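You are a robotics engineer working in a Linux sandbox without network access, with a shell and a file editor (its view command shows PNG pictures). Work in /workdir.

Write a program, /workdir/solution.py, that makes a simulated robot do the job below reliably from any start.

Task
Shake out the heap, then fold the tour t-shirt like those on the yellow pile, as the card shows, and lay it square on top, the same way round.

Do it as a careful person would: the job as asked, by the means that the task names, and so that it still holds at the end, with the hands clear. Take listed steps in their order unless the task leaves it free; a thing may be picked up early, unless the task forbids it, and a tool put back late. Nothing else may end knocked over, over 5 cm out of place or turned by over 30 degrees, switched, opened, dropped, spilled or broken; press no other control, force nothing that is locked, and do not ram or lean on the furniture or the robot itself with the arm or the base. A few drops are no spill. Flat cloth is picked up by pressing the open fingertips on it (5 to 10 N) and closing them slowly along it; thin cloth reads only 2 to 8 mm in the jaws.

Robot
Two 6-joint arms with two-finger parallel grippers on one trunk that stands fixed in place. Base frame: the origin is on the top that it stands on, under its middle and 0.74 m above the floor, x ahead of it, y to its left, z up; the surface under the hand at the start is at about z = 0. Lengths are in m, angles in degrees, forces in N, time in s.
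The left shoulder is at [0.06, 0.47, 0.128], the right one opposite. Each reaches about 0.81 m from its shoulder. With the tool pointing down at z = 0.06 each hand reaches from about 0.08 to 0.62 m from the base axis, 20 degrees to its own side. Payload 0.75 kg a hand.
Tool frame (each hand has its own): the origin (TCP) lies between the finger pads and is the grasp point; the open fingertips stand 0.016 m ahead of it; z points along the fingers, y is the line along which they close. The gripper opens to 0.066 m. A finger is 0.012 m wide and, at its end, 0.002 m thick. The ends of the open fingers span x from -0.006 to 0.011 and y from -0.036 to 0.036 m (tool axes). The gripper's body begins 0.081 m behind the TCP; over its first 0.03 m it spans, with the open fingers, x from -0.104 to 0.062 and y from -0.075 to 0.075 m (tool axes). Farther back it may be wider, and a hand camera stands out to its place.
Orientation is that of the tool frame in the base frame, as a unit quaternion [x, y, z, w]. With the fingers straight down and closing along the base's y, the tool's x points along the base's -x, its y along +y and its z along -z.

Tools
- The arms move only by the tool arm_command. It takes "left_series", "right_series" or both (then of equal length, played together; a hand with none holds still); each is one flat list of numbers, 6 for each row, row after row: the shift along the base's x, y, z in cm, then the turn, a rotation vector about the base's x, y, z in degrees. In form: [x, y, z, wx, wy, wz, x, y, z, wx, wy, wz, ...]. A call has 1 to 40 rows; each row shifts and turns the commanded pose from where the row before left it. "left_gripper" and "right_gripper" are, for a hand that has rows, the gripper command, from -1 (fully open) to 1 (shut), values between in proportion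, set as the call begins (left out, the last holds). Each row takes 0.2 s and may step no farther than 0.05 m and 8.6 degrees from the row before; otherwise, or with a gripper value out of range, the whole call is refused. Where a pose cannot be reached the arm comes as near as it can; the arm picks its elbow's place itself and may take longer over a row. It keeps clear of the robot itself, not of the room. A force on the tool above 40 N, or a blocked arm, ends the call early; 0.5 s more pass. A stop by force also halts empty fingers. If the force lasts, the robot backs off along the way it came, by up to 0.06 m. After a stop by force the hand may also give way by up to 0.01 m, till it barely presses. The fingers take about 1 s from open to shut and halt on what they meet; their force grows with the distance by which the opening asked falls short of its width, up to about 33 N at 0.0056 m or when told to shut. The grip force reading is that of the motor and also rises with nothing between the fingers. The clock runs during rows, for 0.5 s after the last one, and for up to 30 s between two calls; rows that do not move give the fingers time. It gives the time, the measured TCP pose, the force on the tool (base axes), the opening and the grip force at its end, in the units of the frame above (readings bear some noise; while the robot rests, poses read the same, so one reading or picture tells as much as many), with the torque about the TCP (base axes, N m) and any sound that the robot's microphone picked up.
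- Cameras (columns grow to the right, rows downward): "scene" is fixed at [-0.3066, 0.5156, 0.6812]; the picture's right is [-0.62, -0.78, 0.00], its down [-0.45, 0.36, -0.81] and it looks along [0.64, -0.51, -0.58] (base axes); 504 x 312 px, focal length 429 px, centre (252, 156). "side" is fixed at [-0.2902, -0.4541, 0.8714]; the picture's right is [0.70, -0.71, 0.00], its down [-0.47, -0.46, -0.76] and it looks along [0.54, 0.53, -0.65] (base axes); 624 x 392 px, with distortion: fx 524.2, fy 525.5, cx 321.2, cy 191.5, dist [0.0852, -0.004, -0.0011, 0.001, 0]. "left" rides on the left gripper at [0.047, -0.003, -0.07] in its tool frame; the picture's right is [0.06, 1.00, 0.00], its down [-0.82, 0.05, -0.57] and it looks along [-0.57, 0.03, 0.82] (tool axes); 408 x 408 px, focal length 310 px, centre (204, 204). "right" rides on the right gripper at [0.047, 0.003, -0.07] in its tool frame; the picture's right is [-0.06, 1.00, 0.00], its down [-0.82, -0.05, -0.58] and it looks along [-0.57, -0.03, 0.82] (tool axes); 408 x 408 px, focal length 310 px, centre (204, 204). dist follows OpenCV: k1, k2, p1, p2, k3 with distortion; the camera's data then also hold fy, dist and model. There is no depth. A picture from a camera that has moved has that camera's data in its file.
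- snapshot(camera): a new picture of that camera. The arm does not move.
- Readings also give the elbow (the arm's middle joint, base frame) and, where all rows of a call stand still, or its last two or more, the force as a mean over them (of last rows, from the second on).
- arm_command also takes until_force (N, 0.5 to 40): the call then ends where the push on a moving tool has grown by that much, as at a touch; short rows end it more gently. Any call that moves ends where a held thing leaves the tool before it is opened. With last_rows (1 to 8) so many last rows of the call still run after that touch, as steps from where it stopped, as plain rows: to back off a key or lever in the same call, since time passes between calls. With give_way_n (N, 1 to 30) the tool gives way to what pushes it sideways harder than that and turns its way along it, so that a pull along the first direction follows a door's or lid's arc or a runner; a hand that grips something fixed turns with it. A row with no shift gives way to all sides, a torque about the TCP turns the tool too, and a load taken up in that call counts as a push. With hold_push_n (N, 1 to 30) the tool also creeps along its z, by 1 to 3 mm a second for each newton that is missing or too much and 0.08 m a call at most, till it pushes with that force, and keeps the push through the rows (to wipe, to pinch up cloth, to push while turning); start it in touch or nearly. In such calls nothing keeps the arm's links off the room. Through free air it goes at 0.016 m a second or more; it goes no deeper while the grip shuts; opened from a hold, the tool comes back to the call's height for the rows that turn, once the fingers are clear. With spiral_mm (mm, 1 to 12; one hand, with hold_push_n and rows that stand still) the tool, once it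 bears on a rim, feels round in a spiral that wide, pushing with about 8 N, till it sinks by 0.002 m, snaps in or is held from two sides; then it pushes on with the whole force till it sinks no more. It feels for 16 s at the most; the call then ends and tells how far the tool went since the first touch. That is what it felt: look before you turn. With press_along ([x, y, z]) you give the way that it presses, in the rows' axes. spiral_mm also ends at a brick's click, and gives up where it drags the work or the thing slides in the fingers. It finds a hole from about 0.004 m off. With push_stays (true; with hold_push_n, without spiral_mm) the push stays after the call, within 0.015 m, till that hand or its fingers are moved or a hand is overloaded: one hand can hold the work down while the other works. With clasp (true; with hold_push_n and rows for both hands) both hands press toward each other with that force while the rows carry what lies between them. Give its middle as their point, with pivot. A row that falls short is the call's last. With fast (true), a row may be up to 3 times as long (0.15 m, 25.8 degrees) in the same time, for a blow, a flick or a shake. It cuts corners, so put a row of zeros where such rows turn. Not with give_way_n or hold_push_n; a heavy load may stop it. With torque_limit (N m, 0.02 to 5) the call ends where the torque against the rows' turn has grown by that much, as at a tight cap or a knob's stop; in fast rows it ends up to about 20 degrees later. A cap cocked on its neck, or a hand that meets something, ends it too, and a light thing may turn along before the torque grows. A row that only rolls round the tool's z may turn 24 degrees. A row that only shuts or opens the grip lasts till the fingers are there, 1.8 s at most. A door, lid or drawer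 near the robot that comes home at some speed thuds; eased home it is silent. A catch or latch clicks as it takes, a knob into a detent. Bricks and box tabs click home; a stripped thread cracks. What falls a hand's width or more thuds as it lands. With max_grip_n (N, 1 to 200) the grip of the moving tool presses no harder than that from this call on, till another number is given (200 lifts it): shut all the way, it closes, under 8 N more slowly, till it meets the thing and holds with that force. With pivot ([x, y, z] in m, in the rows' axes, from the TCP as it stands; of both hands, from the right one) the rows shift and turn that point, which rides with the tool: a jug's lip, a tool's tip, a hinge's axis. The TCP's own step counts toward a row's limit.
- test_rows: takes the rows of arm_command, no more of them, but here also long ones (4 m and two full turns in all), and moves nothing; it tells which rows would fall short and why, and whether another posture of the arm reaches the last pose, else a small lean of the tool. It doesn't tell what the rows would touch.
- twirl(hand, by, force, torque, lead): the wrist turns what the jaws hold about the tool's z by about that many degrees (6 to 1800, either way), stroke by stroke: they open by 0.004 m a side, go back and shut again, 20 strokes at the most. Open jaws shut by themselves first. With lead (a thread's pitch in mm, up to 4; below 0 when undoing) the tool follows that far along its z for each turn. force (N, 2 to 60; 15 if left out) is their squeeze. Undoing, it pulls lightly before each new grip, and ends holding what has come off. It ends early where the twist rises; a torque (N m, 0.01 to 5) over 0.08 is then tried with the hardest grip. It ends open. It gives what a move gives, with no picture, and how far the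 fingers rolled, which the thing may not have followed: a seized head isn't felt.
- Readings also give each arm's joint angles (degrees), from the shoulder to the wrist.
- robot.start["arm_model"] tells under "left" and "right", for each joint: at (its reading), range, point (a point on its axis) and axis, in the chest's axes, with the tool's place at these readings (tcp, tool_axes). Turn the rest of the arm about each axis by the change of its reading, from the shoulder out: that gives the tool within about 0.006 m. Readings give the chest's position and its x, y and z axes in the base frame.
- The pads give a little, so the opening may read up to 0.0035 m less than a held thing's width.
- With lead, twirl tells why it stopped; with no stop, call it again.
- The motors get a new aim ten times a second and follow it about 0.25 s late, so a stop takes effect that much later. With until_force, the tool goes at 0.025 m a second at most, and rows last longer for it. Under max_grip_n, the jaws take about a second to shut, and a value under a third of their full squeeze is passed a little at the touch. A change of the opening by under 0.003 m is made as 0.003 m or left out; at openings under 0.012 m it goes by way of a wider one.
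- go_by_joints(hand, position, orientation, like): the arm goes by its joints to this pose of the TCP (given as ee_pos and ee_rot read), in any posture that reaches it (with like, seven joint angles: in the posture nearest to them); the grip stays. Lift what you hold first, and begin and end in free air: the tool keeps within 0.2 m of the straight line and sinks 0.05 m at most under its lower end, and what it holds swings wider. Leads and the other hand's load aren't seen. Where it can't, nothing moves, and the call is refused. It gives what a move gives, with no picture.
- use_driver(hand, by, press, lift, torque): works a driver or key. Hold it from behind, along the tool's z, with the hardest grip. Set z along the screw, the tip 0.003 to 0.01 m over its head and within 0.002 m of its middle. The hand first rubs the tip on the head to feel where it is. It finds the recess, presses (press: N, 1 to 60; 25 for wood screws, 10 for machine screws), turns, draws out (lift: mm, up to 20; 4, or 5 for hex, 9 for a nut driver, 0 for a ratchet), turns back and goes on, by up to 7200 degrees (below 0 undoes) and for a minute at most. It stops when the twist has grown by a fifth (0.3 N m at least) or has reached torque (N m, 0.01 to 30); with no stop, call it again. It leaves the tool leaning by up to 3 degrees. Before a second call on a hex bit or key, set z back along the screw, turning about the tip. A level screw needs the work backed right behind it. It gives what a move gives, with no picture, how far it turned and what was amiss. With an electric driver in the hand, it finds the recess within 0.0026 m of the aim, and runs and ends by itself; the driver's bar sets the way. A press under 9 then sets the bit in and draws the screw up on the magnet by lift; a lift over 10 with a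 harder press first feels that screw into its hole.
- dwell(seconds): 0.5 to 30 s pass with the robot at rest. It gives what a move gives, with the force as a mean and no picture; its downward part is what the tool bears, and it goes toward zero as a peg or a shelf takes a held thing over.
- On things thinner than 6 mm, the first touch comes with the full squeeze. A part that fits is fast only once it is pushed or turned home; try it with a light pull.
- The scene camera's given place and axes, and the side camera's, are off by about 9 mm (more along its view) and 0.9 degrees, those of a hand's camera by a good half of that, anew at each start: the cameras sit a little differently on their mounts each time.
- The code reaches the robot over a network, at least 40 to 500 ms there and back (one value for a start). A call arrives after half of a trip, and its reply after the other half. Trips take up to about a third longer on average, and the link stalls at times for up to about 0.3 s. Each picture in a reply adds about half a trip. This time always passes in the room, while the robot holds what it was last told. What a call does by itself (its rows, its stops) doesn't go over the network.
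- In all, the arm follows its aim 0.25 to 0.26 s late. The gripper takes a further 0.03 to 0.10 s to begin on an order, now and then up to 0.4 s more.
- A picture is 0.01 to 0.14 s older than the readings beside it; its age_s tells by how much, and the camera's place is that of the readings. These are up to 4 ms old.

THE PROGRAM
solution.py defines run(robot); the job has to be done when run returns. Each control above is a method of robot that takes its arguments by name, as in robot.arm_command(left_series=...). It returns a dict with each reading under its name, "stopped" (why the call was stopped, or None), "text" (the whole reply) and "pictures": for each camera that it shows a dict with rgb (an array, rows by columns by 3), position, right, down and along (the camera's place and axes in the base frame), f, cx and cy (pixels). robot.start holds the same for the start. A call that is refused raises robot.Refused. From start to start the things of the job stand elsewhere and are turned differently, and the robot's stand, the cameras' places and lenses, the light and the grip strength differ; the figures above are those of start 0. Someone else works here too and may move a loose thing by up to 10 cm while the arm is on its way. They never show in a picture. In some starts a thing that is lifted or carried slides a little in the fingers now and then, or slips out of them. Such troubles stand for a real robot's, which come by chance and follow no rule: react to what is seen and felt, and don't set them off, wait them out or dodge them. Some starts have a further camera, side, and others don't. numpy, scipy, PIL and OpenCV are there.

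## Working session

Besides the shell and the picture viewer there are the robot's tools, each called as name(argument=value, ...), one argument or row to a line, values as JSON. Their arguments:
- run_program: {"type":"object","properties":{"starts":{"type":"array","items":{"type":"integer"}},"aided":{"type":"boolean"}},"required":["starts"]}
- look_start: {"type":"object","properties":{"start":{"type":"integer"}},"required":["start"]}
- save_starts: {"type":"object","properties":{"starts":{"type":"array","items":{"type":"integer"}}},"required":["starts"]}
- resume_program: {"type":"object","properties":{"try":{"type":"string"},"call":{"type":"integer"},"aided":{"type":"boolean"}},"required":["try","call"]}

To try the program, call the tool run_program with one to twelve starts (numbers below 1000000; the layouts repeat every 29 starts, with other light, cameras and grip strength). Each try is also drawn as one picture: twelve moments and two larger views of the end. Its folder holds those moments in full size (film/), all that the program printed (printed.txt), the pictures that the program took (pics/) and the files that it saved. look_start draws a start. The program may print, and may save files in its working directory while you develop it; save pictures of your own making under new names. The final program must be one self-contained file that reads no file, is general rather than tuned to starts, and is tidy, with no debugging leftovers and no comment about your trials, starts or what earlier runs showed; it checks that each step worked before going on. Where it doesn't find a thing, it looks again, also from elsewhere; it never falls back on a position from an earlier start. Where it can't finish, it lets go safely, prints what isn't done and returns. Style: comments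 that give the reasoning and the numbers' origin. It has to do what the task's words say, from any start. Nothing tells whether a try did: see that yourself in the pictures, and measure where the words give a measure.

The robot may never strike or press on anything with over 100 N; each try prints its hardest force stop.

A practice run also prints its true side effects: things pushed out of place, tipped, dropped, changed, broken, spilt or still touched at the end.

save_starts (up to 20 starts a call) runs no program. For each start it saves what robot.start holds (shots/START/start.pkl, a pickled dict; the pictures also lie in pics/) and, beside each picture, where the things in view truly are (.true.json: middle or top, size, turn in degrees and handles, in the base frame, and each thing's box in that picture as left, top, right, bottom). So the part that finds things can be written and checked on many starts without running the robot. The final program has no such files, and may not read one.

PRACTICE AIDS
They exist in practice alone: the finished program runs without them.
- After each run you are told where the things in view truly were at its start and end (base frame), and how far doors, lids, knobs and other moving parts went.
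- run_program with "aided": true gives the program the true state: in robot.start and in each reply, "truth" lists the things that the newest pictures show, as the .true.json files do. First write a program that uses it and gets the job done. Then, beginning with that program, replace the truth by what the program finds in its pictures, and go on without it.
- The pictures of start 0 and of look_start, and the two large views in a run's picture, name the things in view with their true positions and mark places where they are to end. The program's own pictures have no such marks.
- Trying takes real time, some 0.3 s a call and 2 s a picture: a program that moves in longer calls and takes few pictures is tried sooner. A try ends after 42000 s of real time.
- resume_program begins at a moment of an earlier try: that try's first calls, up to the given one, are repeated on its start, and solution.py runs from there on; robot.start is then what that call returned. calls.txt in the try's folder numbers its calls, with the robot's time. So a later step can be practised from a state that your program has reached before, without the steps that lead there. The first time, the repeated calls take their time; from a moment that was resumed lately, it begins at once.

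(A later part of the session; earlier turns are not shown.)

View /workdir/view/end028_0.png

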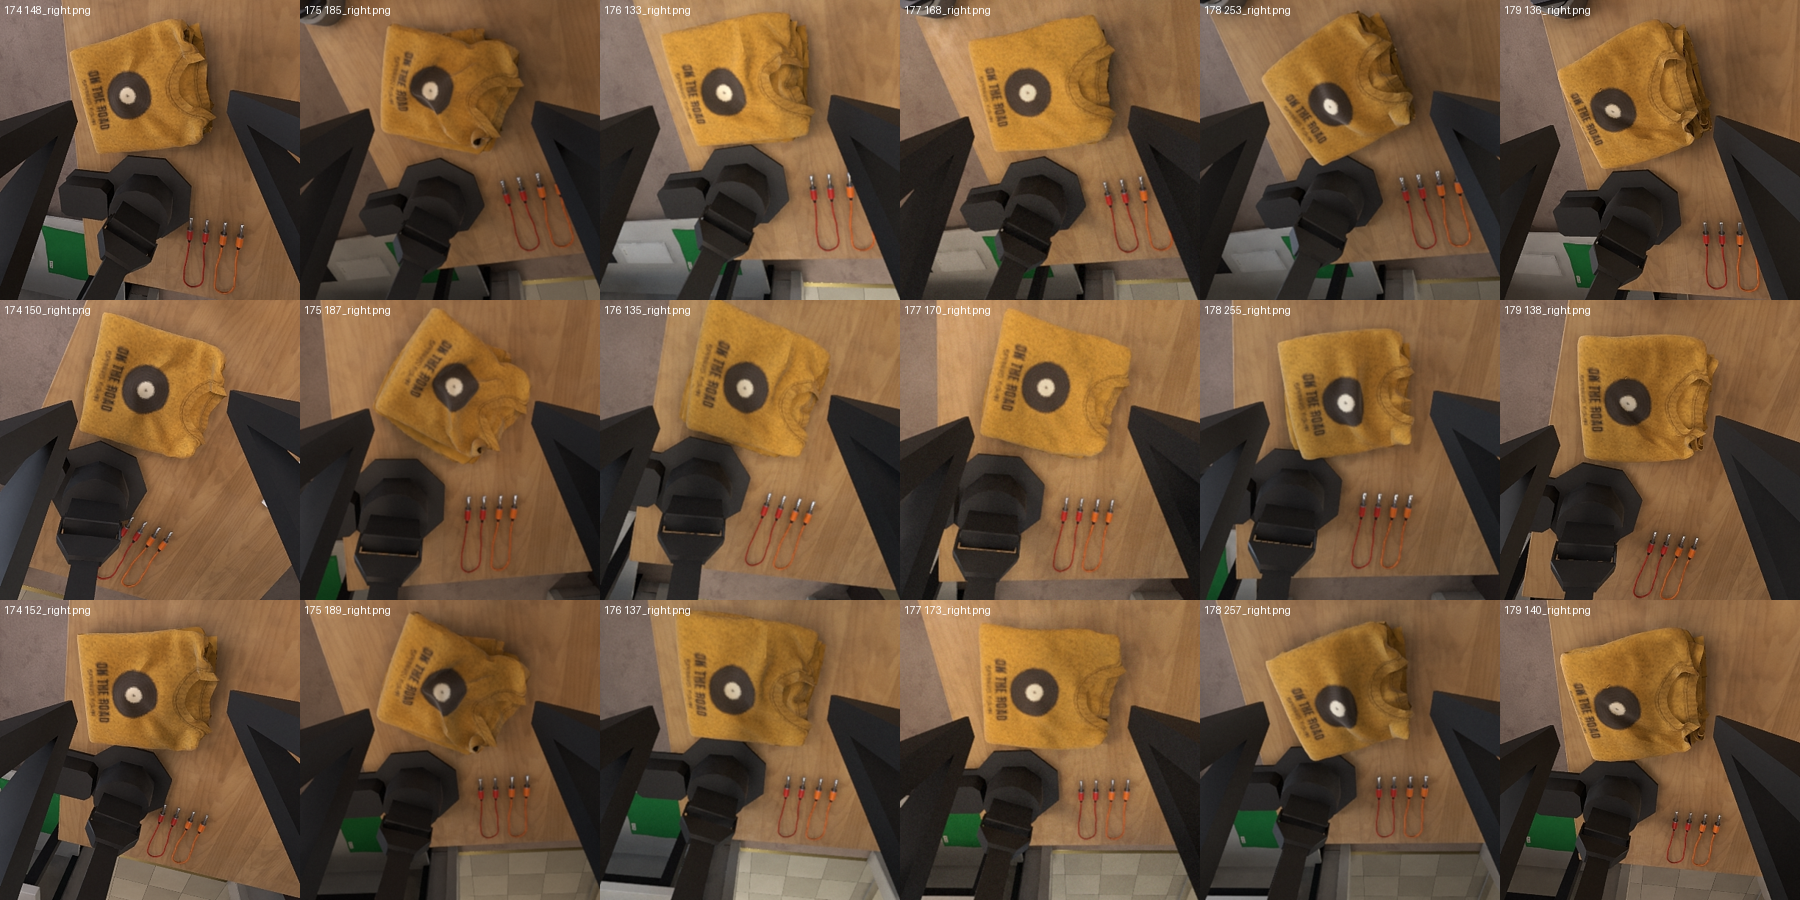

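View /workdir/view/end028_1.png

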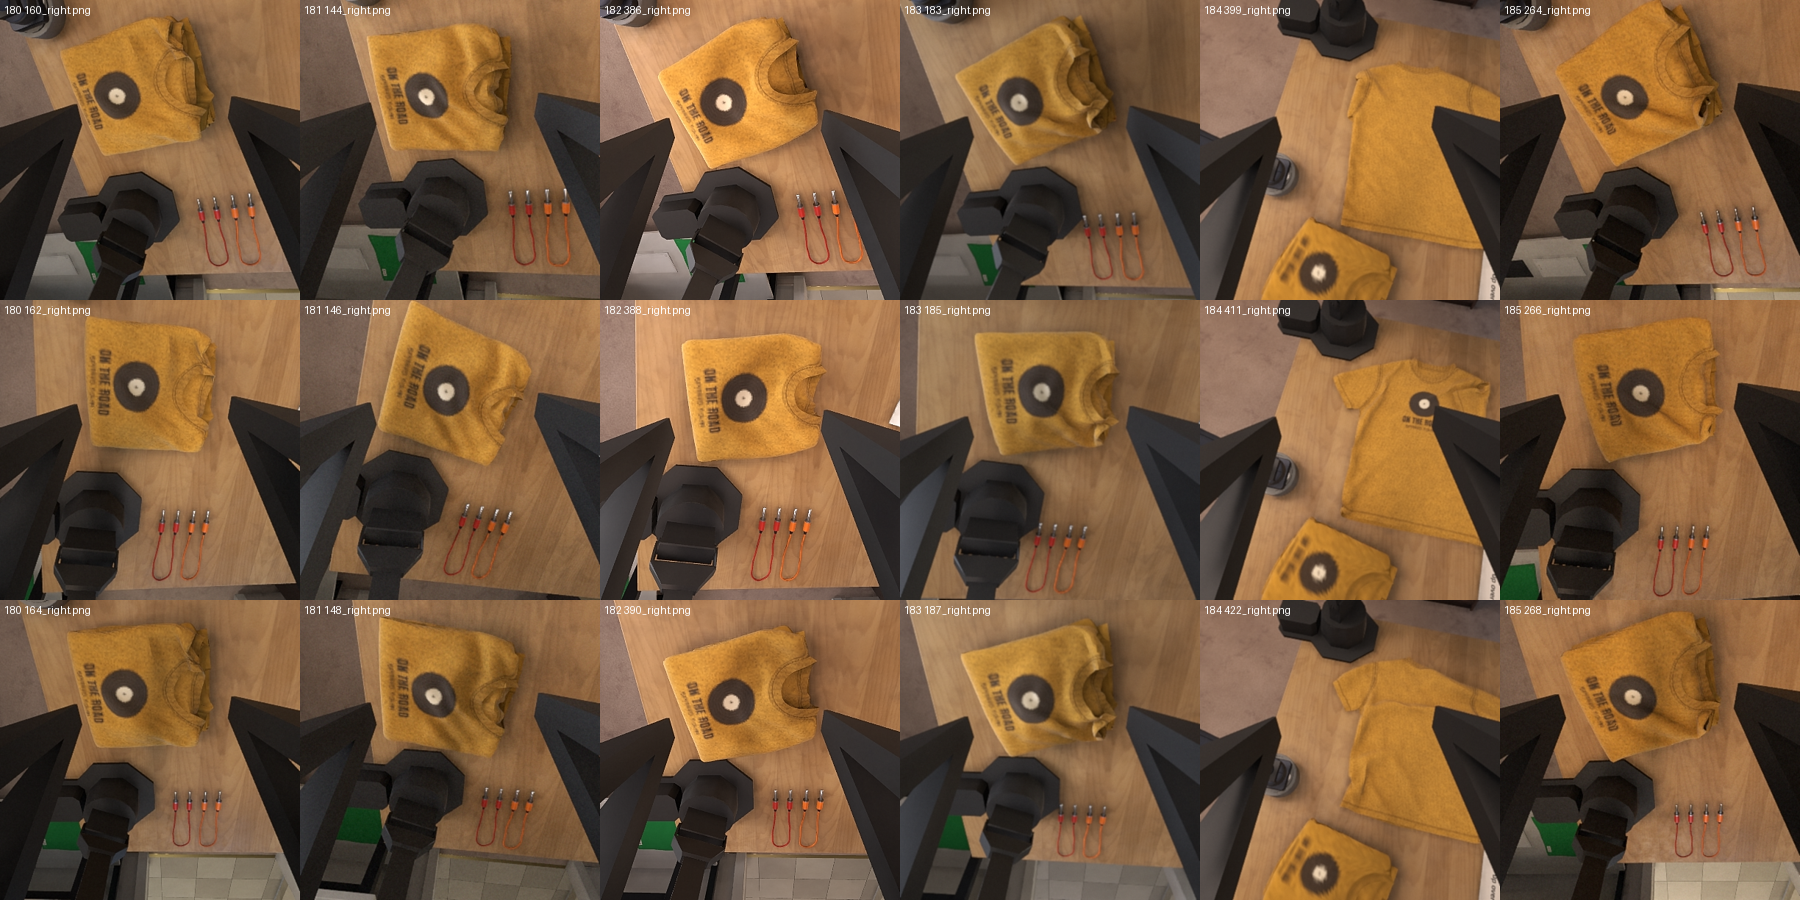

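```bash
cd /workdir; cat src/20_cam.py; sed -n 1,140p src/40_see.py; cat runs/028_start174/pics/148_right.json; ls runs/028_start174/pics | head -50 | tr '\n' ' '
```

```text
# ----------------------------------------------------------------- cameras

# The hand cameras' nominal place and axes (right, down, along) in the tool frame.
MOUNT = {hand: (np.array([0.047, -0.003 * s, -0.070]), rz(-3.46 * s) @ ry(-35.07) @ rz(90))
         for hand, s in (("left", 1), ("right", -1))}

# Maps of the table top: rows run toward -x, columns toward -y, over all that the hands reach.
CELL = 0.002
MAP_CORNER = np.array([0.76, 0.70])
MAP_SHAPE = (440, 640)


def map_xy(cells):
    """Table coordinates of map cells given as (column, row)."""
    return MAP_CORNER - CELL * np.asarray(cells, float)[..., ::-1]


def map_cell(xy):
    return ((MAP_CORNER - np.asarray(xy, float)[..., :2]) / CELL)[..., ::-1]


class Picture:
    """A picture without lens distortion, with the pose of its camera as given and as corrected."""

    def __init__(self, name, data, opening=FULL_OPENING):
        self.name, self.opening = name, opening
        # Pixel centres lie at whole numbers here, so the given centre moves by half a pixel.
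        self.lens = np.array([[data["f"], 0, data["cx"] - 0.5],
                              [0, data.get("fy", data["f"]), data["cy"] - 0.5], [0, 0, 1]])
        self.rgb = np.ascontiguousarray(data["rgb"], dtype=np.uint8)
        if data.get("dist") is not None:
            self.rgb = cv2.undistort(self.rgb, self.lens, np.asarray(data["dist"], float))
        u, _, vt = np.linalg.svd(np.column_stack([data["right"], data["down"], data["along"]]))
        self.given = np.asarray(data["position"], float), u @ vt
        self.pos, self.axes = self.given

    def project(self, points):
        p = (np.asarray(points) - self.pos) @ self.axes @ self.lens.T
        return p[..., :2] / np.maximum(p[..., 2:], 1e-4)

    def rays(self, pixels):
        p = (np.asarray(pixels, float) - self.lens[:2, 2]) / np.diag(self.lens)[:2]
        return p @ self.axes[:, :2].T + self.axes[:, 2]

    def on_plane(self, pixels, point=(0, 0, 0), normal=UP):
        d = self.rays(pixels)
        return self.pos + d * ((point - self.pos) @ normal / (d @ normal))[..., None]

    def onto(self, image, origin, column_step, row_step, shape):
        """The image as it falls on a plane in the room; nothing from behind the camera."""
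        h = self.lens @ self.axes.T @ np.column_stack([column_step, row_step, origin - self.pos])
        out = cv2.warpPerspective(image, h, shape[::-1], flags=cv2.INTER_LINEAR | cv2.WARP_INVERSE_MAP)
        out[h[2, 0] * np.arange(shape[1]) + h[2, 1] * np.arange(shape[0])[:, None] + h[2, 2] < 0.02] = 0
        return out

    def on_map(self, image, z=0.0):
        return self.onto(image, at(MAP_CORNER, z), (0, -CELL, 0), (-CELL, 0, 0), MAP_SHAPE)


def blur(image, sigma):
    return cv2.GaussianBlur(np.asarray(image, np.float32), (0, 0), sigma)


def disc(radius):
    return cv2.getStructuringElement(cv2.MORPH_ELLIPSE, (2 * radius + 1, 2 * radius + 1))


def grow(mask, radius):
    return cv2.dilate(mask.astype(np.uint8), disc(radius)) > 0


def shrink(mask, radius):
    return cv2.erode(mask.astype(np.uint8), disc(radius)) > 0


def grain(picture):
    """The wood's grain as a map of even contrast, and where bare wood is seen."""
    top = picture.on_map(picture.rgb).astype(np.float32) + 1
    soft = blur(top, 1)
    saturation = 1 - soft[..., 2] / soft[..., 0]
    # Robot, card and floor are grey; of the rest, the wood is the least saturated large part.
    wood = (saturation > 0.25) & (soft[..., 0] > 50)
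    if wood.any():
        wood &= abs(saturation - np.percentile(saturation[wood], 35)) < 0.1
    wood = shrink(wood, 3).astype(np.float32)
    shade = np.log(top[..., 1] + top[..., 2] + top[..., 0]) * wood
    band = (blur(shade, 0.9) / (blur(wood, 0.9) + 1e-3) - blur(shade, 4) / (blur(wood, 4) + 1e-3)) * wood
    return band / np.sqrt(cv2.blur(band * band, (27, 27)) + 1e-5), wood


def grain_matches(first, second, search, most=40, half=24):
    """Table points in two grain maps that show the same patch of wood, search cells apart at most."""
    shared = cv2.blur(first[1] * second[1], (2 * half, 2 * half))
    edge = half + search
    spots = np.argwhere(shared[edge:-edge:half, edge:-edge:half] > 0.75) * half + edge
    found = []
    for r, c in spots[np.linspace(0, len(spots) - 1, min(most, len(spots))).astype(int)]:
        score = cv2.matchTemplate(second[0][r - edge:r + edge, c - edge:c + edge],
                                  first[0][r - half:r + half, c - half:c + half], cv2.TM_CCOEFF_NORMED)
        i, j = np.unravel_index(score.argmax(), score.shape)
        if score[i, j] > 0.5 and 0 < min(i, j) and max(i, j) < 2 * search:
            peak = [0.5 * (s[0] - s[2]) / (s[0] - 2 * s[1] + s[2] - 1e-9)
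                    for s in (score[i, j - 1:j + 2], score[i - 1:i + 2, j])]
            found.append([at(map_xy((c, r)), 0), at(map_xy(np.array([c + j, r + i]) - search + peak), 0)])
    return np.array(found).reshape(-1, 2, 3)


def table_point_slopes(picture, pixels):
    """Table points under pixels, and their change with the camera's shift (m) and turn (degrees)."""
    points = picture.on_plane(pixels)
    arm = points - picture.pos
    moved = np.concatenate([np.broadcast_to(np.eye(3), (len(arm), 3, 3)),
                            np.radians(np.cross(np.eye(3), arm[:, None]))], axis=1)
    slopes = moved[..., :2] - moved[..., 2:] * (arm[:, None, :2] / arm[:, None, 2:])
    return points[:, :2], slopes.transpose(0, 2, 1)


def fingertip_pixels(pictures):
    """For each open finger, the innermost column and the topmost row of its dark outline."""
    red = np.median([p.rgb[..., 0] for p in pictures], axis=0).astype(np.float32)
    # Open fingers come in from both sides at mid height and leave the middle free.
    level = (np.median(red[100:180, 140:270]) + np.median(red[190:230, np.r_[15:45, 363:393]])) / 2
    parts = cv2.connectedComponents((cv2.resize(red, None, fx=4, fy=4) < level).astype(np.uint8))[1]
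    found = []
    for sign, column in ((1, 30), (-1, 378)):
        v, u = (np.array(np.nonzero(parts == parts[4 * 205, 4 * column])) + 0.5) / 4 - 0.5
        found += [sign * np.sort(sign * u)[-20:].mean(), np.sort(v)[:20].mean()]
    return np.array(found)


class Calibration:
    """What is off in the arms' readings and the cameras' mounts, found from the wood's grain.

    All cameras see the same table top, so all their maps of it have to agree. The
    unknowns of an arm are its joints' zeros, a shift of the whole arm and its
    camera's mount; those of a fixed camera are its shift and turn. Their spreads (degrees
    and metres) follow the tolerances in the robot's description.
    """
    ARM_SPREAD = np.r_[0.4, 0.25, 0.25, 2.5, 1.5, 1.5, [0.0015] * 3, [0.005] * 3, [0.4] * 3]
    FIXED_SPREAD = np.r_[[0.007] * 3, [0.7] * 3]
    PLAY = np.r_[[0.0005] * 3, [0.1] * 3]     # what is left over in any one hand picture

    def __init__(self, names):
        self.errors = {n: np.zeros(len(self.ARM_SPREAD) if n in HANDS else 6) for n in names}

    def true_tool(self, hand, pos, axes, e=None):
        """Where the tool truly is when it reads pos and axes."""
        e = self.errors[hand] if e is None else e
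        q = joints(hand, pos, axes)
        true_pos, true_axes = links(hand, q + e[:6])[2:]
        return pos + true_pos - links(hand, q)[2] + e[6:9], true_axes

    def reading_for(self, hand, pos, axes):
        """What the tool has to read in order to be truly at pos and axes."""
        read_pos, read_axes = pos, axes
        for _ in range(2):
            got_pos, got_axes = self.true_tool(hand, read_pos, read_axes)
            read_pos, read_axes = read_pos + pos - got_pos, axes @ got_axes.T @ read_axes
        return read_pos, read_axes

    def mount(self, hand, e=None):
        e = self.errors[hand] if e is None else e
        return MOUNT[hand][0] + e[9:12], turn(e[12:]) @ MOUNT[hand][1]

    def camera(self, picture, e=None):
        e = self.errors[picture.name] if e is None else e
        pos, axes = picture.given
        if picture.name not in HANDS:
            return pos + e[:3], turn(e[3:]) @ axes
        tool = axes @ MOUNT[picture.name][1].T
        pos, tool = self.true_tool(picture.name, pos - tool @ MOUNT[picture.name][0], tool, e)
        offset, axes = self.mount(picture.name, e)
        return pos + tool @ offset, tool @ axes

    def correct(self, picture):
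        picture.pos, picture.axes = self.camera(picture)
        return picture

    def tip_pixels(self, picture, e):
        """What fingertip_pixels should give: the two corners of each finger's 12 mm wide end."""
        offset, axes = self.mount(picture.name, e)
        corners = np.array([[x, y * FULL_OPENING / 2, TIP] for y in (-1, 1) for x in (-0.004, 0.008)])
        p = (corners - offset) @ axes @ picture.lens.T
        return p[[0, 1, 2, 3], [0, 1, 0, 1]] / p[:, 2]

    def fit(self, pictures):
        """Adjust all unknowns to the pictures; returns the number of matches and their median miss."""
        tips = {h: fingertip_pixels([p for p in pictures if p.name == h]) for h in HANDS}
        play = np.zeros((len(pictures), 6))
        # 6 degrees seen from 0.4 m are 21 cells; once roughly fitted, a short search is safer.
        for search in (22, 6):
            maps = [grain(p) for p in pictures]
            pairs = []
            for i, first in enumerate(pictures):
                for j, second in enumerate(pictures[:i]):
                    m = grain_matches(maps[i], maps[j], search)
                    if len(m) > 2:
                        pairs.append((i, first.project(m[:, 0]), j, second.project(m[:, 1])))
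            if not pairs:
                return 0, np.inf
            for tolerance in np.geomspace(search * CELL / 2, 0.001, 5):
                misses = self.improve(pictures, pairs, tips, play, tolerance)
        return len(misses), float(np.median(misses))

    def improve(self, pictures, pairs, tips, play, tolerance):
        """One Gauss-Newton step, in which matches that miss by more than the tolerance count little."""
        names, n = list(self.errors), 6 * len(pictures)
        ends = n + np.cumsum([len(self.errors[k]) for k in names])
        part = {k: slice(end - len(self.errors[k]), end) for k, end in zip(names, ends)}
        spread = np.concatenate([self.PLAY * (1 if p.name in HANDS else 0.01) for p in pictures]
                                + [self.ARM_SPREAD if k in HANDS else self.FIXED_SPREAD for k in names])
        chain = np.eye(n, len(spread)) * spread    # camera poses by unknowns, in units of their spread
        for i, p in enumerate(pictures):
            pos, axes = self.camera(p)
            moved = [self.camera(p, self.errors[p.name] + d) for d in np.diag(0.1 * spread[part[p.name]])]
            chain[6 * i:6 * i + 6, part[p.name]] = 10 * np.hstack(
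                [[m[0] - pos for m in moved], turn_vector([m[1] @ axes.T for m in moved])]).T
        normal, pull, misses = np.zeros((n, n)), np.zeros(n), []
        for i, first, j, second in pairs:
            (a, da), (b, db) = table_point_slopes(pictures[i], first), table_point_slopes(pictures[j], second)
            misses += list(length(a - b))
            weight = 1 / np.hypot(tolerance, length(a - b))
            slopes = (np.concatenate([da, -db], axis=2) * weight[:, None, None]).reshape(-1, 12)
            index = np.r_[6 * i:6 * i + 6, 6 * j:6 * j + 6]
            normal[np.ix_(index, index)] += slopes.T @ slopes
            pull[index] += slopes.T @ ((a - b) * weight[:, None]).ravel()
        state = np.concatenate([play.ravel()] + [self.errors[k] for k in names]) / spread
        normal, pull = chain.T @ normal @ chain + np.eye(len(state)), chain.T @ pull + state
        for hand in HANDS:
            p, e = next(p for p in pictures if p.name == hand), self.errors[hand]
            now = self.tip_pixels(p, e)
            slopes = 10 * np.array([self.tip_pixels(p, e + d) - now for d in np.diag(0.1 * self.ARM_SPREAD)]).T
            if abs(now - tips[hand]).max() < 60:    # farther off than any mount: not the fingers
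                normal[part[hand], part[hand]] += slopes.T @ slopes / 4
                pull[part[hand]] += slopes.T @ (now - tips[hand]) / 4
        state = (state - np.linalg.solve(normal, pull)) * spread
        play[:] = state[:n].reshape(-1, 6)
        self.errors = {k: state[part[k]] for k in names}
        for p, rest in zip(pictures, play):
            pos, axes = self.camera(p)
            p.pos, p.axes = pos + rest[:3], turn(rest[3:]) @ axes
        return misses
# ------------------------------------------------------------------ seeing

GRID = map_xy(np.indices(MAP_SHAPE)[::-1].transpose(1, 2, 0))     # table coordinates of all map cells
NORMAL_WEIGHT = 0.015     # when outlines are compared, 10 degrees between them count as 2.6 mm


def yellowness(rgb):
    """Log of green over blue, which shade leaves alone: grey 0, wood near 0.4, the shirts over 0.7."""
    soft = blur(rgb, 0.7) + 6
    return np.log(soft[..., 1] / soft[..., 2])


def polygon(corners):
    mask = np.zeros(MAP_SHAPE, np.uint8)
    cv2.fillPoly(mask, [np.round(map_cell(corners) * 16).astype(np.int32)], 1, shift=4)
    return mask > 0


def patches(mask):
    """The connected parts of a mask with their holes filled, largest first."""
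    outlines = cv2.findContours(mask.astype(np.uint8), cv2.RETR_EXTERNAL, cv2.CHAIN_APPROX_NONE)[0]
    return [cv2.drawContours(np.zeros(mask.shape, np.uint8), [c], 0, 1, -1) > 0
            for c in sorted(outlines, key=cv2.contourArea, reverse=True)[:6] if cv2.contourArea(c) > 12]


def area(mask):
    return mask.sum() * CELL**2


def distance_to(mask):
    return cv2.distanceTransform((~mask).astype(np.uint8), cv2.DIST_L2, 5) * CELL


def sample(image, xy):
    """A map's values at table points."""
    cells = np.clip(np.round(map_cell(xy)).astype(int), 0, np.subtract(MAP_SHAPE[::-1], 1))
    return image[cells[..., 1], cells[..., 0]]


class Eyes:
    """Takes pictures and tells cloth from wood in them."""

    def __init__(self, arms):
        self.arms = arms
        self.fixed = [n for n in arms.robot.start["pictures"] if n not in HANDS]
        self.wood = {}

    def snap(self, *names):
        shots = [Picture(n, self.arms.robot.snapshot(camera=n)["pictures"][n]) for n in names]
        return [self.arms.calibration.correct(p) for p in shots]

    def learn_wood(self, pictures):
        """Each camera has its own colour cast: take the commonest tint within the arms' reach."""
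        near = length(GRID - (0.3, 0.0)) < 0.33
        for name in {p.name for p in pictures}:
            tints = np.concatenate([p.on_map(yellowness(p.rgb))[near] for p in pictures if p.name == name])
            counts, edges = np.histogram(tints, np.arange(0.24, 0.6, 0.02))
            self.wood[name] = edges[counts.argmax()] + 0.01

    def excess(self, picture):
        return yellowness(picture.rgb) - self.wood[picture.name]

    def top(self, pictures, z=0.003):
        return Top([(p, self.excess(p)) for p in pictures], z)

    def prints(self, picture, z):
        """Pixels of the round prints in a picture: holes in the yellow that are 8 cm across."""
        outlines, nesting = cv2.findContours((self.excess(picture) > 0.1).astype(np.uint8),
                                             cv2.RETR_CCOMP, cv2.CHAIN_APPROX_NONE)
        found = []
        for k, outline in enumerate(outlines):
            if nesting[0, k, 3] >= 0 and len(outline) > 30:
                rim = picture.on_plane(outline[:, 0], UP * z)[:, :2].astype(np.float32)
                centre, radius = cv2.minEnclosingCircle(rim)
                if 0.03 < radius < 0.055 and cv2.contourArea(rim) > 0.65 * np.pi * radius**2:
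                    moments = cv2.moments(rim)
                    found.append(picture.project(at((moments["m10"], moments["m01"]), 0) / moments["m00"] + UP * z))
        return found


class Top:
    """The table from above, put together from pictures as if all in them lay at the height z."""

    def __init__(self, views, z):
        total, tint = np.full(MAP_SHAPE, 1e-6, np.float32), np.zeros(MAP_SHAPE, np.float32)
        self.rgb = np.zeros(MAP_SHAPE + (3,), np.float32)
        self.bare = np.zeros(MAP_SHAPE, bool)
        for picture, excess in views:
            # Robot, card and print are greyer than wood; their blurred rims would pass for wood.
            clear = picture.on_map(shrink(excess > -0.11, 3).astype(np.float32), z) > 0.99
            here = picture.on_map(excess, z)
            self.bare |= clear & (here < 0.1)
            # The steepest view counts by far the most, as it shifts raised cloth the least.
            weight = clear * np.exp(-5 * length(GRID - picture.pos[:2]) / picture.pos[2]).astype(np.float32)
            total += weight
            tint += weight * here
            self.rgb += weight[..., None] * picture.on_map(picture.rgb, z)
        self.seen = total > 2e-6
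        self.rgb /= total[..., None]
        self.bare = grow(shrink(self.bare, 1), 1)
        self.yellow = (tint / total > 0.19) & ~self.bare     # halfway between wood and cloth

    def cloth_at(self, xy):
        for mask in patches(self.yellow):
            if sample(mask, xy):
                return Patch(mask, self)
        raise Trouble("no cloth is seen round the print")


class Patch:
    """A piece of cloth seen from above: its mask, and its outline with the outward normals."""

    def __init__(self, mask, top):
        self.mask, self.top = mask, top
        found = cv2.findContours(mask.astype(np.uint8), cv2.RETR_EXTERNAL, cv2.CHAIN_APPROX_NONE)[0]
        cells = max(found, key=len)[:, 0]
        self.outline = map_xy(cells)
        normals = unit(sample(np.dstack(np.gradient(blur(mask, 2))), self.outline))
        # Where something hides the cloth, the mask's outline is not the cloth's edge.
        true = sample(grow(top.bare, 3), self.outline)
        self.edge, self.normals = (self.outline + normals * CELL / 2)[true], normals[true]
        self.points = GRID[mask]
        self.centre = self.points.mean(axis=0)
        self.search = cKDTree(np.c_[self.edge, NORMAL_WEIGHT * self.normals])

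    def tip_toward(self, direction, near=None, within=np.inf):
        """The point that sticks out farthest in a direction, of those near a place."""
        points = self.outline if near is None else self.outline[length(self.outline - near) < within]
        return points[np.argmax(points @ direction)] if len(points) else None

    def farthest_from(self, xy):
        return self.outline[np.argmax(length(self.outline - xy))]

    def nearest_to(self, xy):
        return self.outline[np.argmin(length(self.outline - xy))]

    def outward_at(self, tip):
        """The heading in which a corner points."""
        near = length(self.points - tip)
        return heading(tip - self.points[near < near.min() + 0.05].mean(axis=0))
{"position": [0.1556, -0.1875, 0.4606], "right": [0.9738, 0.0444, -0.2231], "down": [0.108, -0.9533, 0.2818], "along": [-0.2002, -0.2985, -0.9331], "f": 310.5, "cx": 204.0, "cy": 204.0, "age_s": 0.043}000_left.json 000_left.png 000_right.json 000_right.png 000_scene.json 000_scene.png 000_side.json 000_side.png 002_left.json 002_left.png 003_right.json 003_right.png 005_left.json 005_left.png 006_right.json 006_right.png 009_left.json 009_left.png 010_right.json 010_right.png 012_left.json 012_left.png 013_right.json 013_right.png 015_left.json 015_left.png 016_right.json 016_right.png 019_left.json 019_left.png 020_right.json 020_right.png 021_scene.json 021_scene.png 022_side.json 022_side.png 024_right.json 024_right.png 027_right.json 027_right.png 029_left.json 029_left.png 030_right.json 030_right.png 038_right.json 038_right.png 046_right.json 046_right.png 057_left.json 057_left.png 
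```

```bash
cd /workdir; sed -n 140,270p src/40_see.py; cat src/50_table.py; sed -n 95,315p src/72_spread.py
```

```text
        return heading(tip - self.points[near < near.min() + 0.05].mean(axis=0))

    def squareness(self, tip):
        """1 for a square corner, less for a bunched or a blunt one; its rounded tip makes 90 degrees look like 98."""
        ring = np.array([toward(a) for a in range(0, 360, 4)])
        angles = np.array([4 * sample(self.mask, tip + r * ring).sum() for r in (0.025, 0.05)])
        return (np.minimum(angles, 98) / np.maximum(angles, 98)).min()


class Lie:
    """How a flat thing lies: its origin and the heading of its v axis; u runs to the right of v."""

    def __init__(self, origin, way):
        self.origin, self.way = np.asarray(origin, float), way
        self.axes = rz(way - 90)[:2, :2]

    def place(self, uv):
        return self.origin + np.asarray(uv) @ self.axes.T

    def local(self, xy):
        return (np.asarray(xy) - self.origin) @ self.axes


def relief(pictures, lie, half, heights):
    """Points of a rectangle in its own axes, and the height at which the cloth's weave agrees best between the pictures.

    The height is NaN where they agree at none.
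    """
    uv = np.mgrid[-half[0]:half[0]:CELL, -half[1]:half[1]:CELL].transpose(1, 2, 0)
    weaves = [blur(grey, 0.7) - blur(grey, 3) for grey in (np.log(p.rgb[..., :2].mean(axis=2) + 5) for p in pictures)]
    along_u, along_v = (at(CELL * axis, 0) for axis in lie.axes.T)
    scores = []
    for z in heights:
        maps = [p.onto(weave, at(lie.place(uv[0, 0]), z), along_v, along_u, uv.shape[:2]) for p, weave in zip(pictures, weaves)]
        maps = [m / np.sqrt(blur(m * m, 2) + 1e-5) for m in maps]
        scores.append(np.mean([blur(a * b, 3) for a, b in itertools.combinations(maps, 2)], axis=0))
    return uv, np.where(np.max(scores, axis=0) > 0.25, heights[np.argmax(scores, axis=0)], np.nan)


class Outline:
    """Points of a flat thing's edge with their outward normals, in its own axes."""

    def __init__(self, points, normals):
        self.points, self.normals = np.array(points), np.array(normals)

    def misses(self, lie, patch):
        """For each point of the outline, how far the nearest edge point is, and which it is."""
        return patch.search.query(np.c_[lie.place(self.points), NORMAL_WEIGHT * self.normals @ lie.axes.T])

    def agreement(self, lie, patch):
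        """For each point of the outline, from 0 to 1 how well the patch's edge follows it."""
        return np.exp(-(self.misses(lie, patch)[0] / 0.008)**2)

    def refined(self, lie, patch, tolerances=(0.02, 0.014, 0.01, 0.01, 0.008, 0.008)):
        """The lie, moved step by step onto the parts of the edge that are near."""
        for tolerance in tolerances:
            miss, nearest = self.misses(lie, patch)
            weight = np.exp(-(miss / tolerance)**2)
            slopes = np.c_[self.normals, (self.points[:, ::-1] * (-1, 1) * self.normals).sum(axis=1)]
            off = ((lie.local(patch.edge[nearest]) - self.points) * self.normals).sum(axis=1)
            step = np.linalg.solve(slopes.T * weight @ slopes + np.diag([1, 1, 0.02]), slopes.T * weight @ off)
            lie = Lie(lie.place(step[:2]), lie.way + np.degrees(step[2]))
        return lie


class Shape(Outline):
    """A symmetric outline, given by the corners of its right half from the bottom up."""
    SPACING = 0.005

    def __init__(self, half):
        self.corners = np.vstack([half, np.array(half)[::-1] * (-1, 1)])
        points, normals, telling = [], [], []
        for a, b in zip(self.corners, np.roll(self.corners, -1, axis=0)):
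            n = max(round(length(b - a) / self.SPACING), 1)
            points += [a + (b - a) * (k + 0.5) / n for k in range(n)]
            normals += [unit((b - a)[::-1] * (1, -1))] * n
            telling += [min(np.sqrt(20 / n), 1)] * n      # any fold could pass for a long straight side
        super().__init__(points, normals)
        self.telling = np.array(telling)

    def matched(self, lie, patch, weights=1.0):
        """The length of outline that the patch's edge follows."""
        return (weights * self.agreement(lie, patch)).sum() * self.SPACING

    def likeness(self, lie, patch):
        """What speaks for a lie, less what speaks against it: a part folded over stays inside the outline."""
        outside = distance_to(polygon(lie.place(self.corners)))[patch.mask]
        return self.matched(lie, patch, self.telling) - 15 * area(outside > 0.012) - 1.5 * outside.max()

    def fitted(self, patch, ways):
        """The lie, of about these headings, that matches most of the edge.

        Each edge point votes for where the shape's middle would be if it were
        a point of the shape with the same normal.
        """
        middle, found = self.points.mean(axis=0), []
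        points, normals = patch.edge[::3], patch.normals[::3]
        bins = np.arange(-0.24, 0.241, 0.008)
        for way in ways:
            axes = Lie((0, 0), way).axes
            i, j = np.nonzero(normals @ axes @ self.normals.T > 0.97)
            votes = points[i] - (self.points[j] - middle) @ axes.T - patch.centre
            counts = blur(np.histogram2d(*votes.T, bins=(bins, bins), weights=self.telling[j])[0], 0.7)
            peak = bins[list(np.unravel_index(counts.argmax(), counts.shape))] + 0.004
            found.append((counts.max(), Lie(patch.centre + peak - axes @ middle, way)))
        best = [self.refined(lie, patch) for _, lie in sorted(found, key=lambda f: -f[0])[:30]]
        return max(best, key=lambda lie: self.likeness(lie, patch))


class Oblong:
    """A folded shirt seen from above, measured along its own middle line; its origin is its lower end."""

    def __init__(self, patch, way):
        self.patch, self.lie = patch, Lie(patch.centre, way)
        for _ in range(3):
            u, v = self.lie.local(patch.points).T
            low, high = np.percentile(v, (0.3, 99.7))
            self.length = high - low + CELL
            # The ends are left out: the corners of hem and shoulders are rounded or slant.
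            self.stations = np.linspace(0.1, 0.9, 9) * (self.length - 0.04) + 0.02
            sides = np.array([np.percentile(u[abs(v - low - s) < 0.008], (0, 100)) for s in self.stations])
            slope, middle = np.polyfit(self.stations, sides.mean(axis=1), 1)
            self.lie = Lie(self.lie.place((middle, low - CELL / 2)), self.lie.way - np.degrees(np.arctan(slope)))
        self.widths = sides[:, 1] - sides[:, 0] + CELL

    def ends_at(self, across):
        """Where the cloth begins and ends along a line that lies so far from the middle line."""
        u, v = self.lie.local(self.patch.points).T
        near = abs(u - across)
        return np.percentile(v[near < near.min() + 0.008], (0, 100)) + (-CELL / 2, CELL / 2)
# ---------------------------------------------------------- shirt and table

# The flat shirt in metres, as measured from above: u across from the middle, v up from the hem.
HEM, SLEEVE, SEAM = np.array([0.168, 0.0]), np.array([0.271, 0.365]), np.array([0.165, 0.437])
SHIRT_LENGTH = 0.472
COLLAR = [(0.063, SHIRT_LENGTH), (0.025, 0.459)]
SHIRT = Shape([HEM, (0.168, 0.285), (0.218, 0.272), SLEEVE, SEAM, *COLLAR])
PRINT = np.array([0.0, 0.318])


class Pile:
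    """The folded shirts: how the top one lies (v toward its collar), its size and its height."""

    def __init__(self, eyes, pictures):
        self.label = self.find_label(eyes, pictures)
        if self.label is None:
            raise Trouble("the pile's print is not seen")
        self.height = self.label[2]
        patch = eyes.top(pictures, self.height).cloth_at(self.label)
        centre, sides, angle = cv2.minAreaRect(patch.outline.astype(np.float32))
        # The print sits toward the fold, away from the collar.
        quarter = max(range(4), key=lambda k: toward(angle + 90 * k) @ (centre - self.label[:2]))
        self.length, self.width = sides[quarter % 2], sides[1 - quarter % 2]
        # The corners are rounded, so the sides lie some 3 mm inside the rectangle round them.
        u, v = self.width / 2 - 0.004, self.length / 2 - 0.003
        self.lie = Shape([(u, -v), (u, v)]).refined(Lie(centre, angle + 90 * quarter), patch)

    @staticmethod
    def find_label(eyes, pictures):
        """The point, 1.5 to 12 cm above the table, at which most sight lines to a print meet, or None."""
        lines = [(p.pos, unit(p.rays(pixel))) for p in pictures for pixel in eyes.prints(p, 0.04)]
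        origins, rays = np.reshape(lines, (-1, 2, 3)).transpose(1, 0, 2)
        across = np.eye(3) - rays[:, :, None] * rays[:, None]

        def meeting(used):
            return np.linalg.solve(across[used].sum(axis=0), np.einsum("kij,kj->i", across[used], origins[used]))

        points = [meeting([i, j]) for i in range(len(rays)) for j in range(i) if rays[i] @ rays[j] < 0.98]
        groups = [length(np.einsum("kij,kj->ki", across, p - origins)) < 0.005 for p in points if 0.015 < p[2] < 0.12]
        return meeting(max(groups, key=sum)) if max(map(sum, groups), default=0) > 1 else None

    def mask(self, margin):
        return polygon(self.lie.place(np.array([[1, 1], [1, -1], [-1, -1], [-1, 1]])
                                      * (self.width / 2 + margin, self.length / 2 + margin)))


class Table:
    """Where the table is free, and the place on it at which the shirt can lie flat."""

    def __init__(self, pile, top):
        self.pile, self.top = pile, top
        free = top.seen.copy()
        for mask in patches(top.yellow):
            free |= mask
        free = shrink(grow(free, 6), 4) & ~pile.mask(0.006)
        self.space = distance_to(~free) - distance_to(free)
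        # What hides the wood beyond the work area is the card, which leans back by 20 degrees.
        card = ~free & ~pile.mask(0.02) & (GRID[..., 0] > 0.4) & (abs(GRID[..., 1]) < 0.4)
        foot = GRID[::4, ::4][card[::4, ::4]]
        self.room = Room([at(p + (0.34 * z, 0), z) for z in np.arange(0, 0.28, 0.018) for p in foot]
                         + [at(p, pile.height) for p in GRID[::4, ::4][pile.mask(0)[::4, ::4]]])
        self.spare, self.layout = self.find_layout()

    def find_layout(self):
        """The room to spare round the flat shirt, and its place.

        The hem goes toward the right arm, which has to reach its corners, the sleeves to the left arm.
        """
        cloth = np.vstack([SHIRT.points[::2], np.mgrid[-0.1:0.11:0.05, 0.05:0.41:0.05].reshape(2, -1).T])
        origins = np.mgrid[0.16:0.36:0.005, -0.12:0.1:0.005].reshape(2, -1).T
        found = []
        for way in range(74, 107, 4):
            points = origins[:, None] + Lie((0, 0), way).place(cloth)
            spare = sample(self.space, points).min(axis=1)
            # Within 14 cm of its own shoulder the left hand could not take the near sleeve.
            sleeves = origins + Lie((0, 0), way).place(SLEEVE * (-1, 1))
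            spare = np.minimum(spare, length(sleeves - SHOULDER["left"][:2]) - 0.14)
            worth = np.minimum(spare, 0.025) + 0.2 * np.minimum(spare, 0.05) - 0.1 * origins[:, 1] - abs(way - 92) / 3000
            found.append((worth.max(), spare[worth.argmax()], Lie(origins[worth.argmax()], way)))
        return max(found, key=lambda f: f[0])[1:]
    """Gets the shirt from a heap to lying flat and face down.

    Whatever a hanging cloth is held by, a corner hangs lowest. So one hand finds the ends of a
    diagonal; laid down by these the shirt shows a whole side, and laid down by that it is flat.
    """

    def __init__(self, job):
        self.job, self.arms, self.hands = job, job.arms, job.hands
        self.laid = []      # where the hands were when they last laid the shirt down
        self.lays = 0           # by a side, since the shirt last hung from one hand
        self.repeats = 0        # how many of those in a row were by the same side
        self.misses = 0         # pinches that missed in a row

    def free_x(self, y, gap):
        """How far ahead a thing may be at y if it is to keep this gap from the card."""
        xs = np.arange(0.36, 0.62, 0.005)
        blocked = sample(self.job.table.space, np.c_[xs, np.full(len(xs), y)]) < 0
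        return (xs[blocked.argmax()] if blocked.any() else xs[-1]) - gap

    def trail(self, hanging):
        """Hang the shirt from the left hand, shake it and lay it toward +y; returns a spot at its loose end."""
        first = np.array([min(0.33, self.free_x(0, 0.16)), -0.05])
        way = np.array([0.03, hanging + 0.06])      # longer than the cloth, which draws it straight
        roll = np.clip(self.arms.pose["left"][5], -120, 0)
        move = self.arms.move().by(UP * 0.07, ["left"], CALM)
        move.to({"left": place(at(first, 0.605), 40, 0, roll), "right": PARK["right"]})
        for _ in range(2):
            move.by(-UP * 0.13, ["left"], rows=1).by(UP * 0.13, ["left"], rows=1)
        move.wait(2 * ROW).to({"left": place(at(first + 0.08 * way, hanging - 0.03), 30, 0, roll)})
        move.to({"left": place(at(first + 0.5 * way, hanging / 2), 0, 0, roll)})
        move.to({"left": at(first + 0.87 * way, 0.07), "right": TRAIL_VIEW})
        move.to({"left": at(first + way, 0.035)}, CALM).run()
        self.hands.check("left")
        self.laid = [self.arms.pose["left"][:2]]
        cloth = self.job.shirt_in(self.job.eyes.snap("right"))
        tip = cloth.farthest_from(self.laid[0])
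        return Corner(tip, cloth.outward_at(tip))

    def took(self, spots):
        """Pinch the spots if they are in reach."""
        if self.hands.plan(spots) is None:
            return False
        self.hands.pinch(spots)
        return True

    def shake_out(self, height):
        """Take the heap in the middle with wide open fingers; held there, it hangs some 0.4 m long."""
        heap = self.job.look()
        depth = distance_to(~heap.mask)[heap.mask]
        inner = heap.points[depth > depth.max() / 2]
        for xy in inner[np.argsort(length(inner - heap.centre))][::100]:
            if self.took({"left": Spot(xy - (FULL_OPENING / 2, 0), 0, FULL_OPENING, range(-30, 31, 15), height)}):
                return self.trail(0.42)
        raise Trouble("the heap is out of reach")

    def take_back(self):
        """Lift a badly laid shirt off the pile by the part that lies nearest to the left arm."""
        pile = self.job.table.pile
        spots = [Spot(pile.lie.place((u, v)), pile.lie.way, 0.05, range(-90, 91, 15), pile.height + PRESS)
                 for u in (-0.05, 0, 0.05) for v in (0.04, 0, -0.04)]
        self.hands.let_go()
        for spot in sorted(spots, key=lambda s: length(s.inner - SHOULDER["left"][:2])):
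            if self.took({"left": spot}):
                self.arms.move().by(UP * 0.35, ["left"], CALM).run()
                return self.trail(0.45)
        raise Trouble("the shirt on the pile is out of reach")

    def stretch(self, spot, least=WHOLE_TRAIL):
        """Go from one lowest corner to the next till the trail is a diagonal, and lay the shirt down by its ends."""
        self.job.check_time()
        self.lays = self.repeats = 0
        for tries_left in (2, 1, 0):
            self.hands.let_go()
            self.hands.pinch({"left": spot})
            spot = self.trail(DIAGONAL - CORNER_GRIP)
            if (length(spot.inner - self.laid[0]) > least or not tries_left) and self.took({"right": spot}):
                self.lay_by_ends()
                return self.go_on_from_ends()
            least = WHOLE_TRAIL

    def stretch_from_sleeve(self, spot):
        """From a sleeve the opposite hem corner hangs lowest, even if the sleeve's tip is folded in by 2 cm."""
        self.stretch(spot, WHOLE_TRAIL - 0.02)

    def hang(self, span, depth, squared):
        """Hang the shirt, depth long, from both hands and shake it."""
        hands = self.hands
        high, line = np.array([0.32, 0.11 if squared else 0.15]), hands.held["left"] - hands.held["right"]
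        move = self.arms.move().by(UP * 0.07, speed=CALM)
        move.to(hands.pair((high + hands.held["right"] + line / 2) / 2, 88 + wrap(heading(line) - 88) / 3,
                           min(span, length(line)), 0.6 * depth, squared=squared))
        move.to(hands.pair(high, 88, span, 1.14 * depth, squared=squared))
        for _ in range(2):
            move.by(-UP * 0.1, rows=1).by(UP * 0.1, rows=1)
        move.wait(3 * ROW).run()
        hands.check(*HANDS)

    def lay(self, laying, span, depth, first, last, squared, tilt=0.0):
        """Lay the hanging shirt down; first and last are the middle between the hands and their line's heading."""
        move = self.arms.move()
        for k in range(round(laying[-1, 0]) + 1):
            made, height = (np.interp(k, laying[:, 0], column) for column in laying.T[1:])
            turned = min(made * (2.5 - 1.5 * made), 1)      # the line is straight before much cloth is down
            x, y, way = np.add(first, np.subtract(last, first) * (made, made, turned))
            poses = self.hands.pair(np.array([x, y]), way, span, height * depth, tilt * min(height, 1), squared=squared)
            move.to(poses, rows=1 if k else 5 + squared)
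        move.run()
        self.hands.check(*HANDS)
        self.laid = [self.arms.pose[h][:2] for h in HANDS]

    def lay_by_ends(self):
        """Lay the shirt down toward the card by the ends of a diagonal."""
        held = self.hands.held
        span = min(length(held["left"] - held["right"]) + 0.015, DIAGONAL - 2 * CORNER_GRIP)
        last = np.array([min(0.42, self.free_x(-0.05, 0.085)), -0.05]) + span / 2 * toward(82)
        self.hang(span, 0.33, 0)
        self.lay(ENDS_LAYING, span, 0.33, (0.16, 0.14, 78), (*last, 82), 0)

    def go_on_from_ends(self):
        """Laid down by a diagonal, the shirt shows its free sleeve, whose cuff faces the hem corner that is held."""
        patch, (left, right) = self.job.look_past_right_hand(), self.laid
        frame = Lie((left + right) / 2, heading(left - right))
        steps = steps_behind(patch, frame)
        cuff_right, cuff_left = steps.max() > CUFF_STEP, steps.min() < -SHOULDER_STEP
        if cuff_right and not cuff_left:
            # The right hand has the hem corner and keeps it; with the free sleeve, that makes a side.
            tip = patch.tip_toward(frame.axes @ toward(202))
            spots = {"left": Corner(tip, patch.outward_at(tip), heading(tip - right)), "right": Spot(right, 0, 0, [])}
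            if self.took({"left": bound_for(spots, self.side_ends(SLEEVE))["left"]}):
                return self.lay_by_side(SLEEVE, 0.06)
        patch = self.job.look()
        if steps.any() and not cuff_left:
            # These were not the ends of a diagonal, and going on from either would only lead to the other again.
            return self.by_a_tip(patch)
        # The ends are the wrong way round, so the left hand takes over the right one's, which is a sleeve.
        tip = patch.tip_toward(-frame.axes[:, 1], patch.nearest_to(right), 0.06)
        spot = Corner(tip, patch.outward_at(tip))
        if self.hands.plan({"left": spot}):
            self.stretch_from_sleeve(spot)

    def side_ends(self, sleeve):
        """Where the fingertips are when the shirt has been laid out by its far hem corner and this point of its sleeve."""
        return {h: self.job.table.layout.place(uv - CORNER_GRIP * OUTWARD[h]) for h, uv in (("left", sleeve), ("right", HEM))}

    def lay_by_side(self, sleeve, slack):
        """Lay the shirt out by a side, drawing up to so much slack out of it."""
        ends, held = self.side_ends(sleeve), self.hands.held
        line, depth = ends["left"] - ends["right"], SLEEVE[0] + HEM[0]
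        span = min(length(held["left"] - held["right"]) + slack, length(line) + 0.006)
        self.lays, self.repeats = self.lays + 1, self.repeats + 1
        self.hang(span, depth, 1)
        self.lay(SIDE_LAYING, span, depth, (0.04, 0.12, 104), (*(ends["right"] + line / 2), heading(line)), 1,
                 SIDE_TILT * (sleeve[0] - HEM[0]))
        self.hands.let_go(sweep=at(0.03 * toward(-15), 0))

    def sides_to_take(self, seen):
        """The sides that are worth taking, best first; what is held ends as side 1, so side -1 turns the shirt over."""
        if not self.lays or abs(wrap(seen.lie.way - self.job.table.layout.way)) > 30:
            return [side for side in ((-1, 1) if seen.face_up else (1, -1)) if seen.worth(side) > 0.3]
        # A fault at a held corner is taken up again with each pinch of it, and pleats the free side.
        # It only falls out when the other side is held, even if that has to be taken by a tucked corner.
        allowed = 2 if seen.worth(-1) < 0.35 else 1 if seen.face_up else 4
        return [side for side in ((1, -1) if self.repeats < allowed else (-1, 1)) if seen.worth(side) > 0]

    def by_a_side(self, seen):
        for side in self.sides_to_take(seen) if self.lays < MOST_LAYS else []:
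            # A sleeve whose tip is doubled back by over 4 cm is held nearer to the body, and the laying allows for that.
            tip = seen.tip_in_pattern("left", side)
            sleeve = tip if tip[0] < SLEEVE[0] - 0.04 else SLEEVE
            line = heading(seen.tips["left", side] - seen.tips["right", side])
            if self.took(bound_for({h: seen.spot(h, side, line) for h in HANDS}, self.side_ends(sleeve))):
                self.repeats *= side == 1
                self.lay_by_side(sleeve, 0.03)
                return True
        return False

    def by_a_sleeve(self, seen):
        for side in sorted((1, -1), key=lambda s: -seen.showing["left", s]):
            spot = seen.spot("left", side)
            if seen.showing["left", side] > 0.4 and self.hands.plan({"left": spot}):
                self.stretch_from_sleeve(spot)
                return True
        return False

    def by_a_tip(self, patch):
        """What lies farthest from where the shirt was last held is a corner."""
        held = np.linspace(self.laid[0], self.laid[-1], 20)
        for tip in patch.edge[np.argsort(-cKDTree(held).query(patch.edge)[0])][:200:20]:
            spot = Corner(tip, patch.outward_at(tip))
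            if self.hands.plan({"left": spot}):
                self.stretch(spot)
                return True
        return False

    def ready(self, seen):
        """Whether the shirt lies flat and face down where it can be folded; each further lay lowers the demand a little."""
        return (seen.roughness() < np.clip(0.85 + 0.05 * self.lays, 1, 1.2) and not seen.face_up
                and abs(wrap(seen.lie.way - self.job.table.layout.way)) < 15)

    def step(self, seen):
        """One step toward flat, by the shortest way that what is seen allows and that has not just failed."""
        if seen.recognised and self.misses < 2 and (self.by_a_side(seen) or self.by_a_sleeve(seen)):
            return
        if not (self.laid and self.misses == 0 and self.by_a_tip(seen.patch)):
            # The heap is some 7 cm high and covers a sixth of the shirt's area; each pinch that misses goes deeper.
            heights = (0.05, 0.03, 0.012) if open_share(seen.patch) < 0.21 else (0.012, 0.004, 0.0)
            self.stretch(retried(self.shake_out, heights))

    def spread(self):
        """Go on till the shirt has been laid down ready for folding; returns how it lies."""
        while True:
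            seen = Spread(self.job.look())
            if self.laid and self.ready(seen):
                self.laid, self.lays, self.repeats = [], 0, 0
                return seen.lie
            self.job.check_time()
            try:
                self.step(seen)
                self.misses = 0
            except Missed:
                self.misses += 1
```

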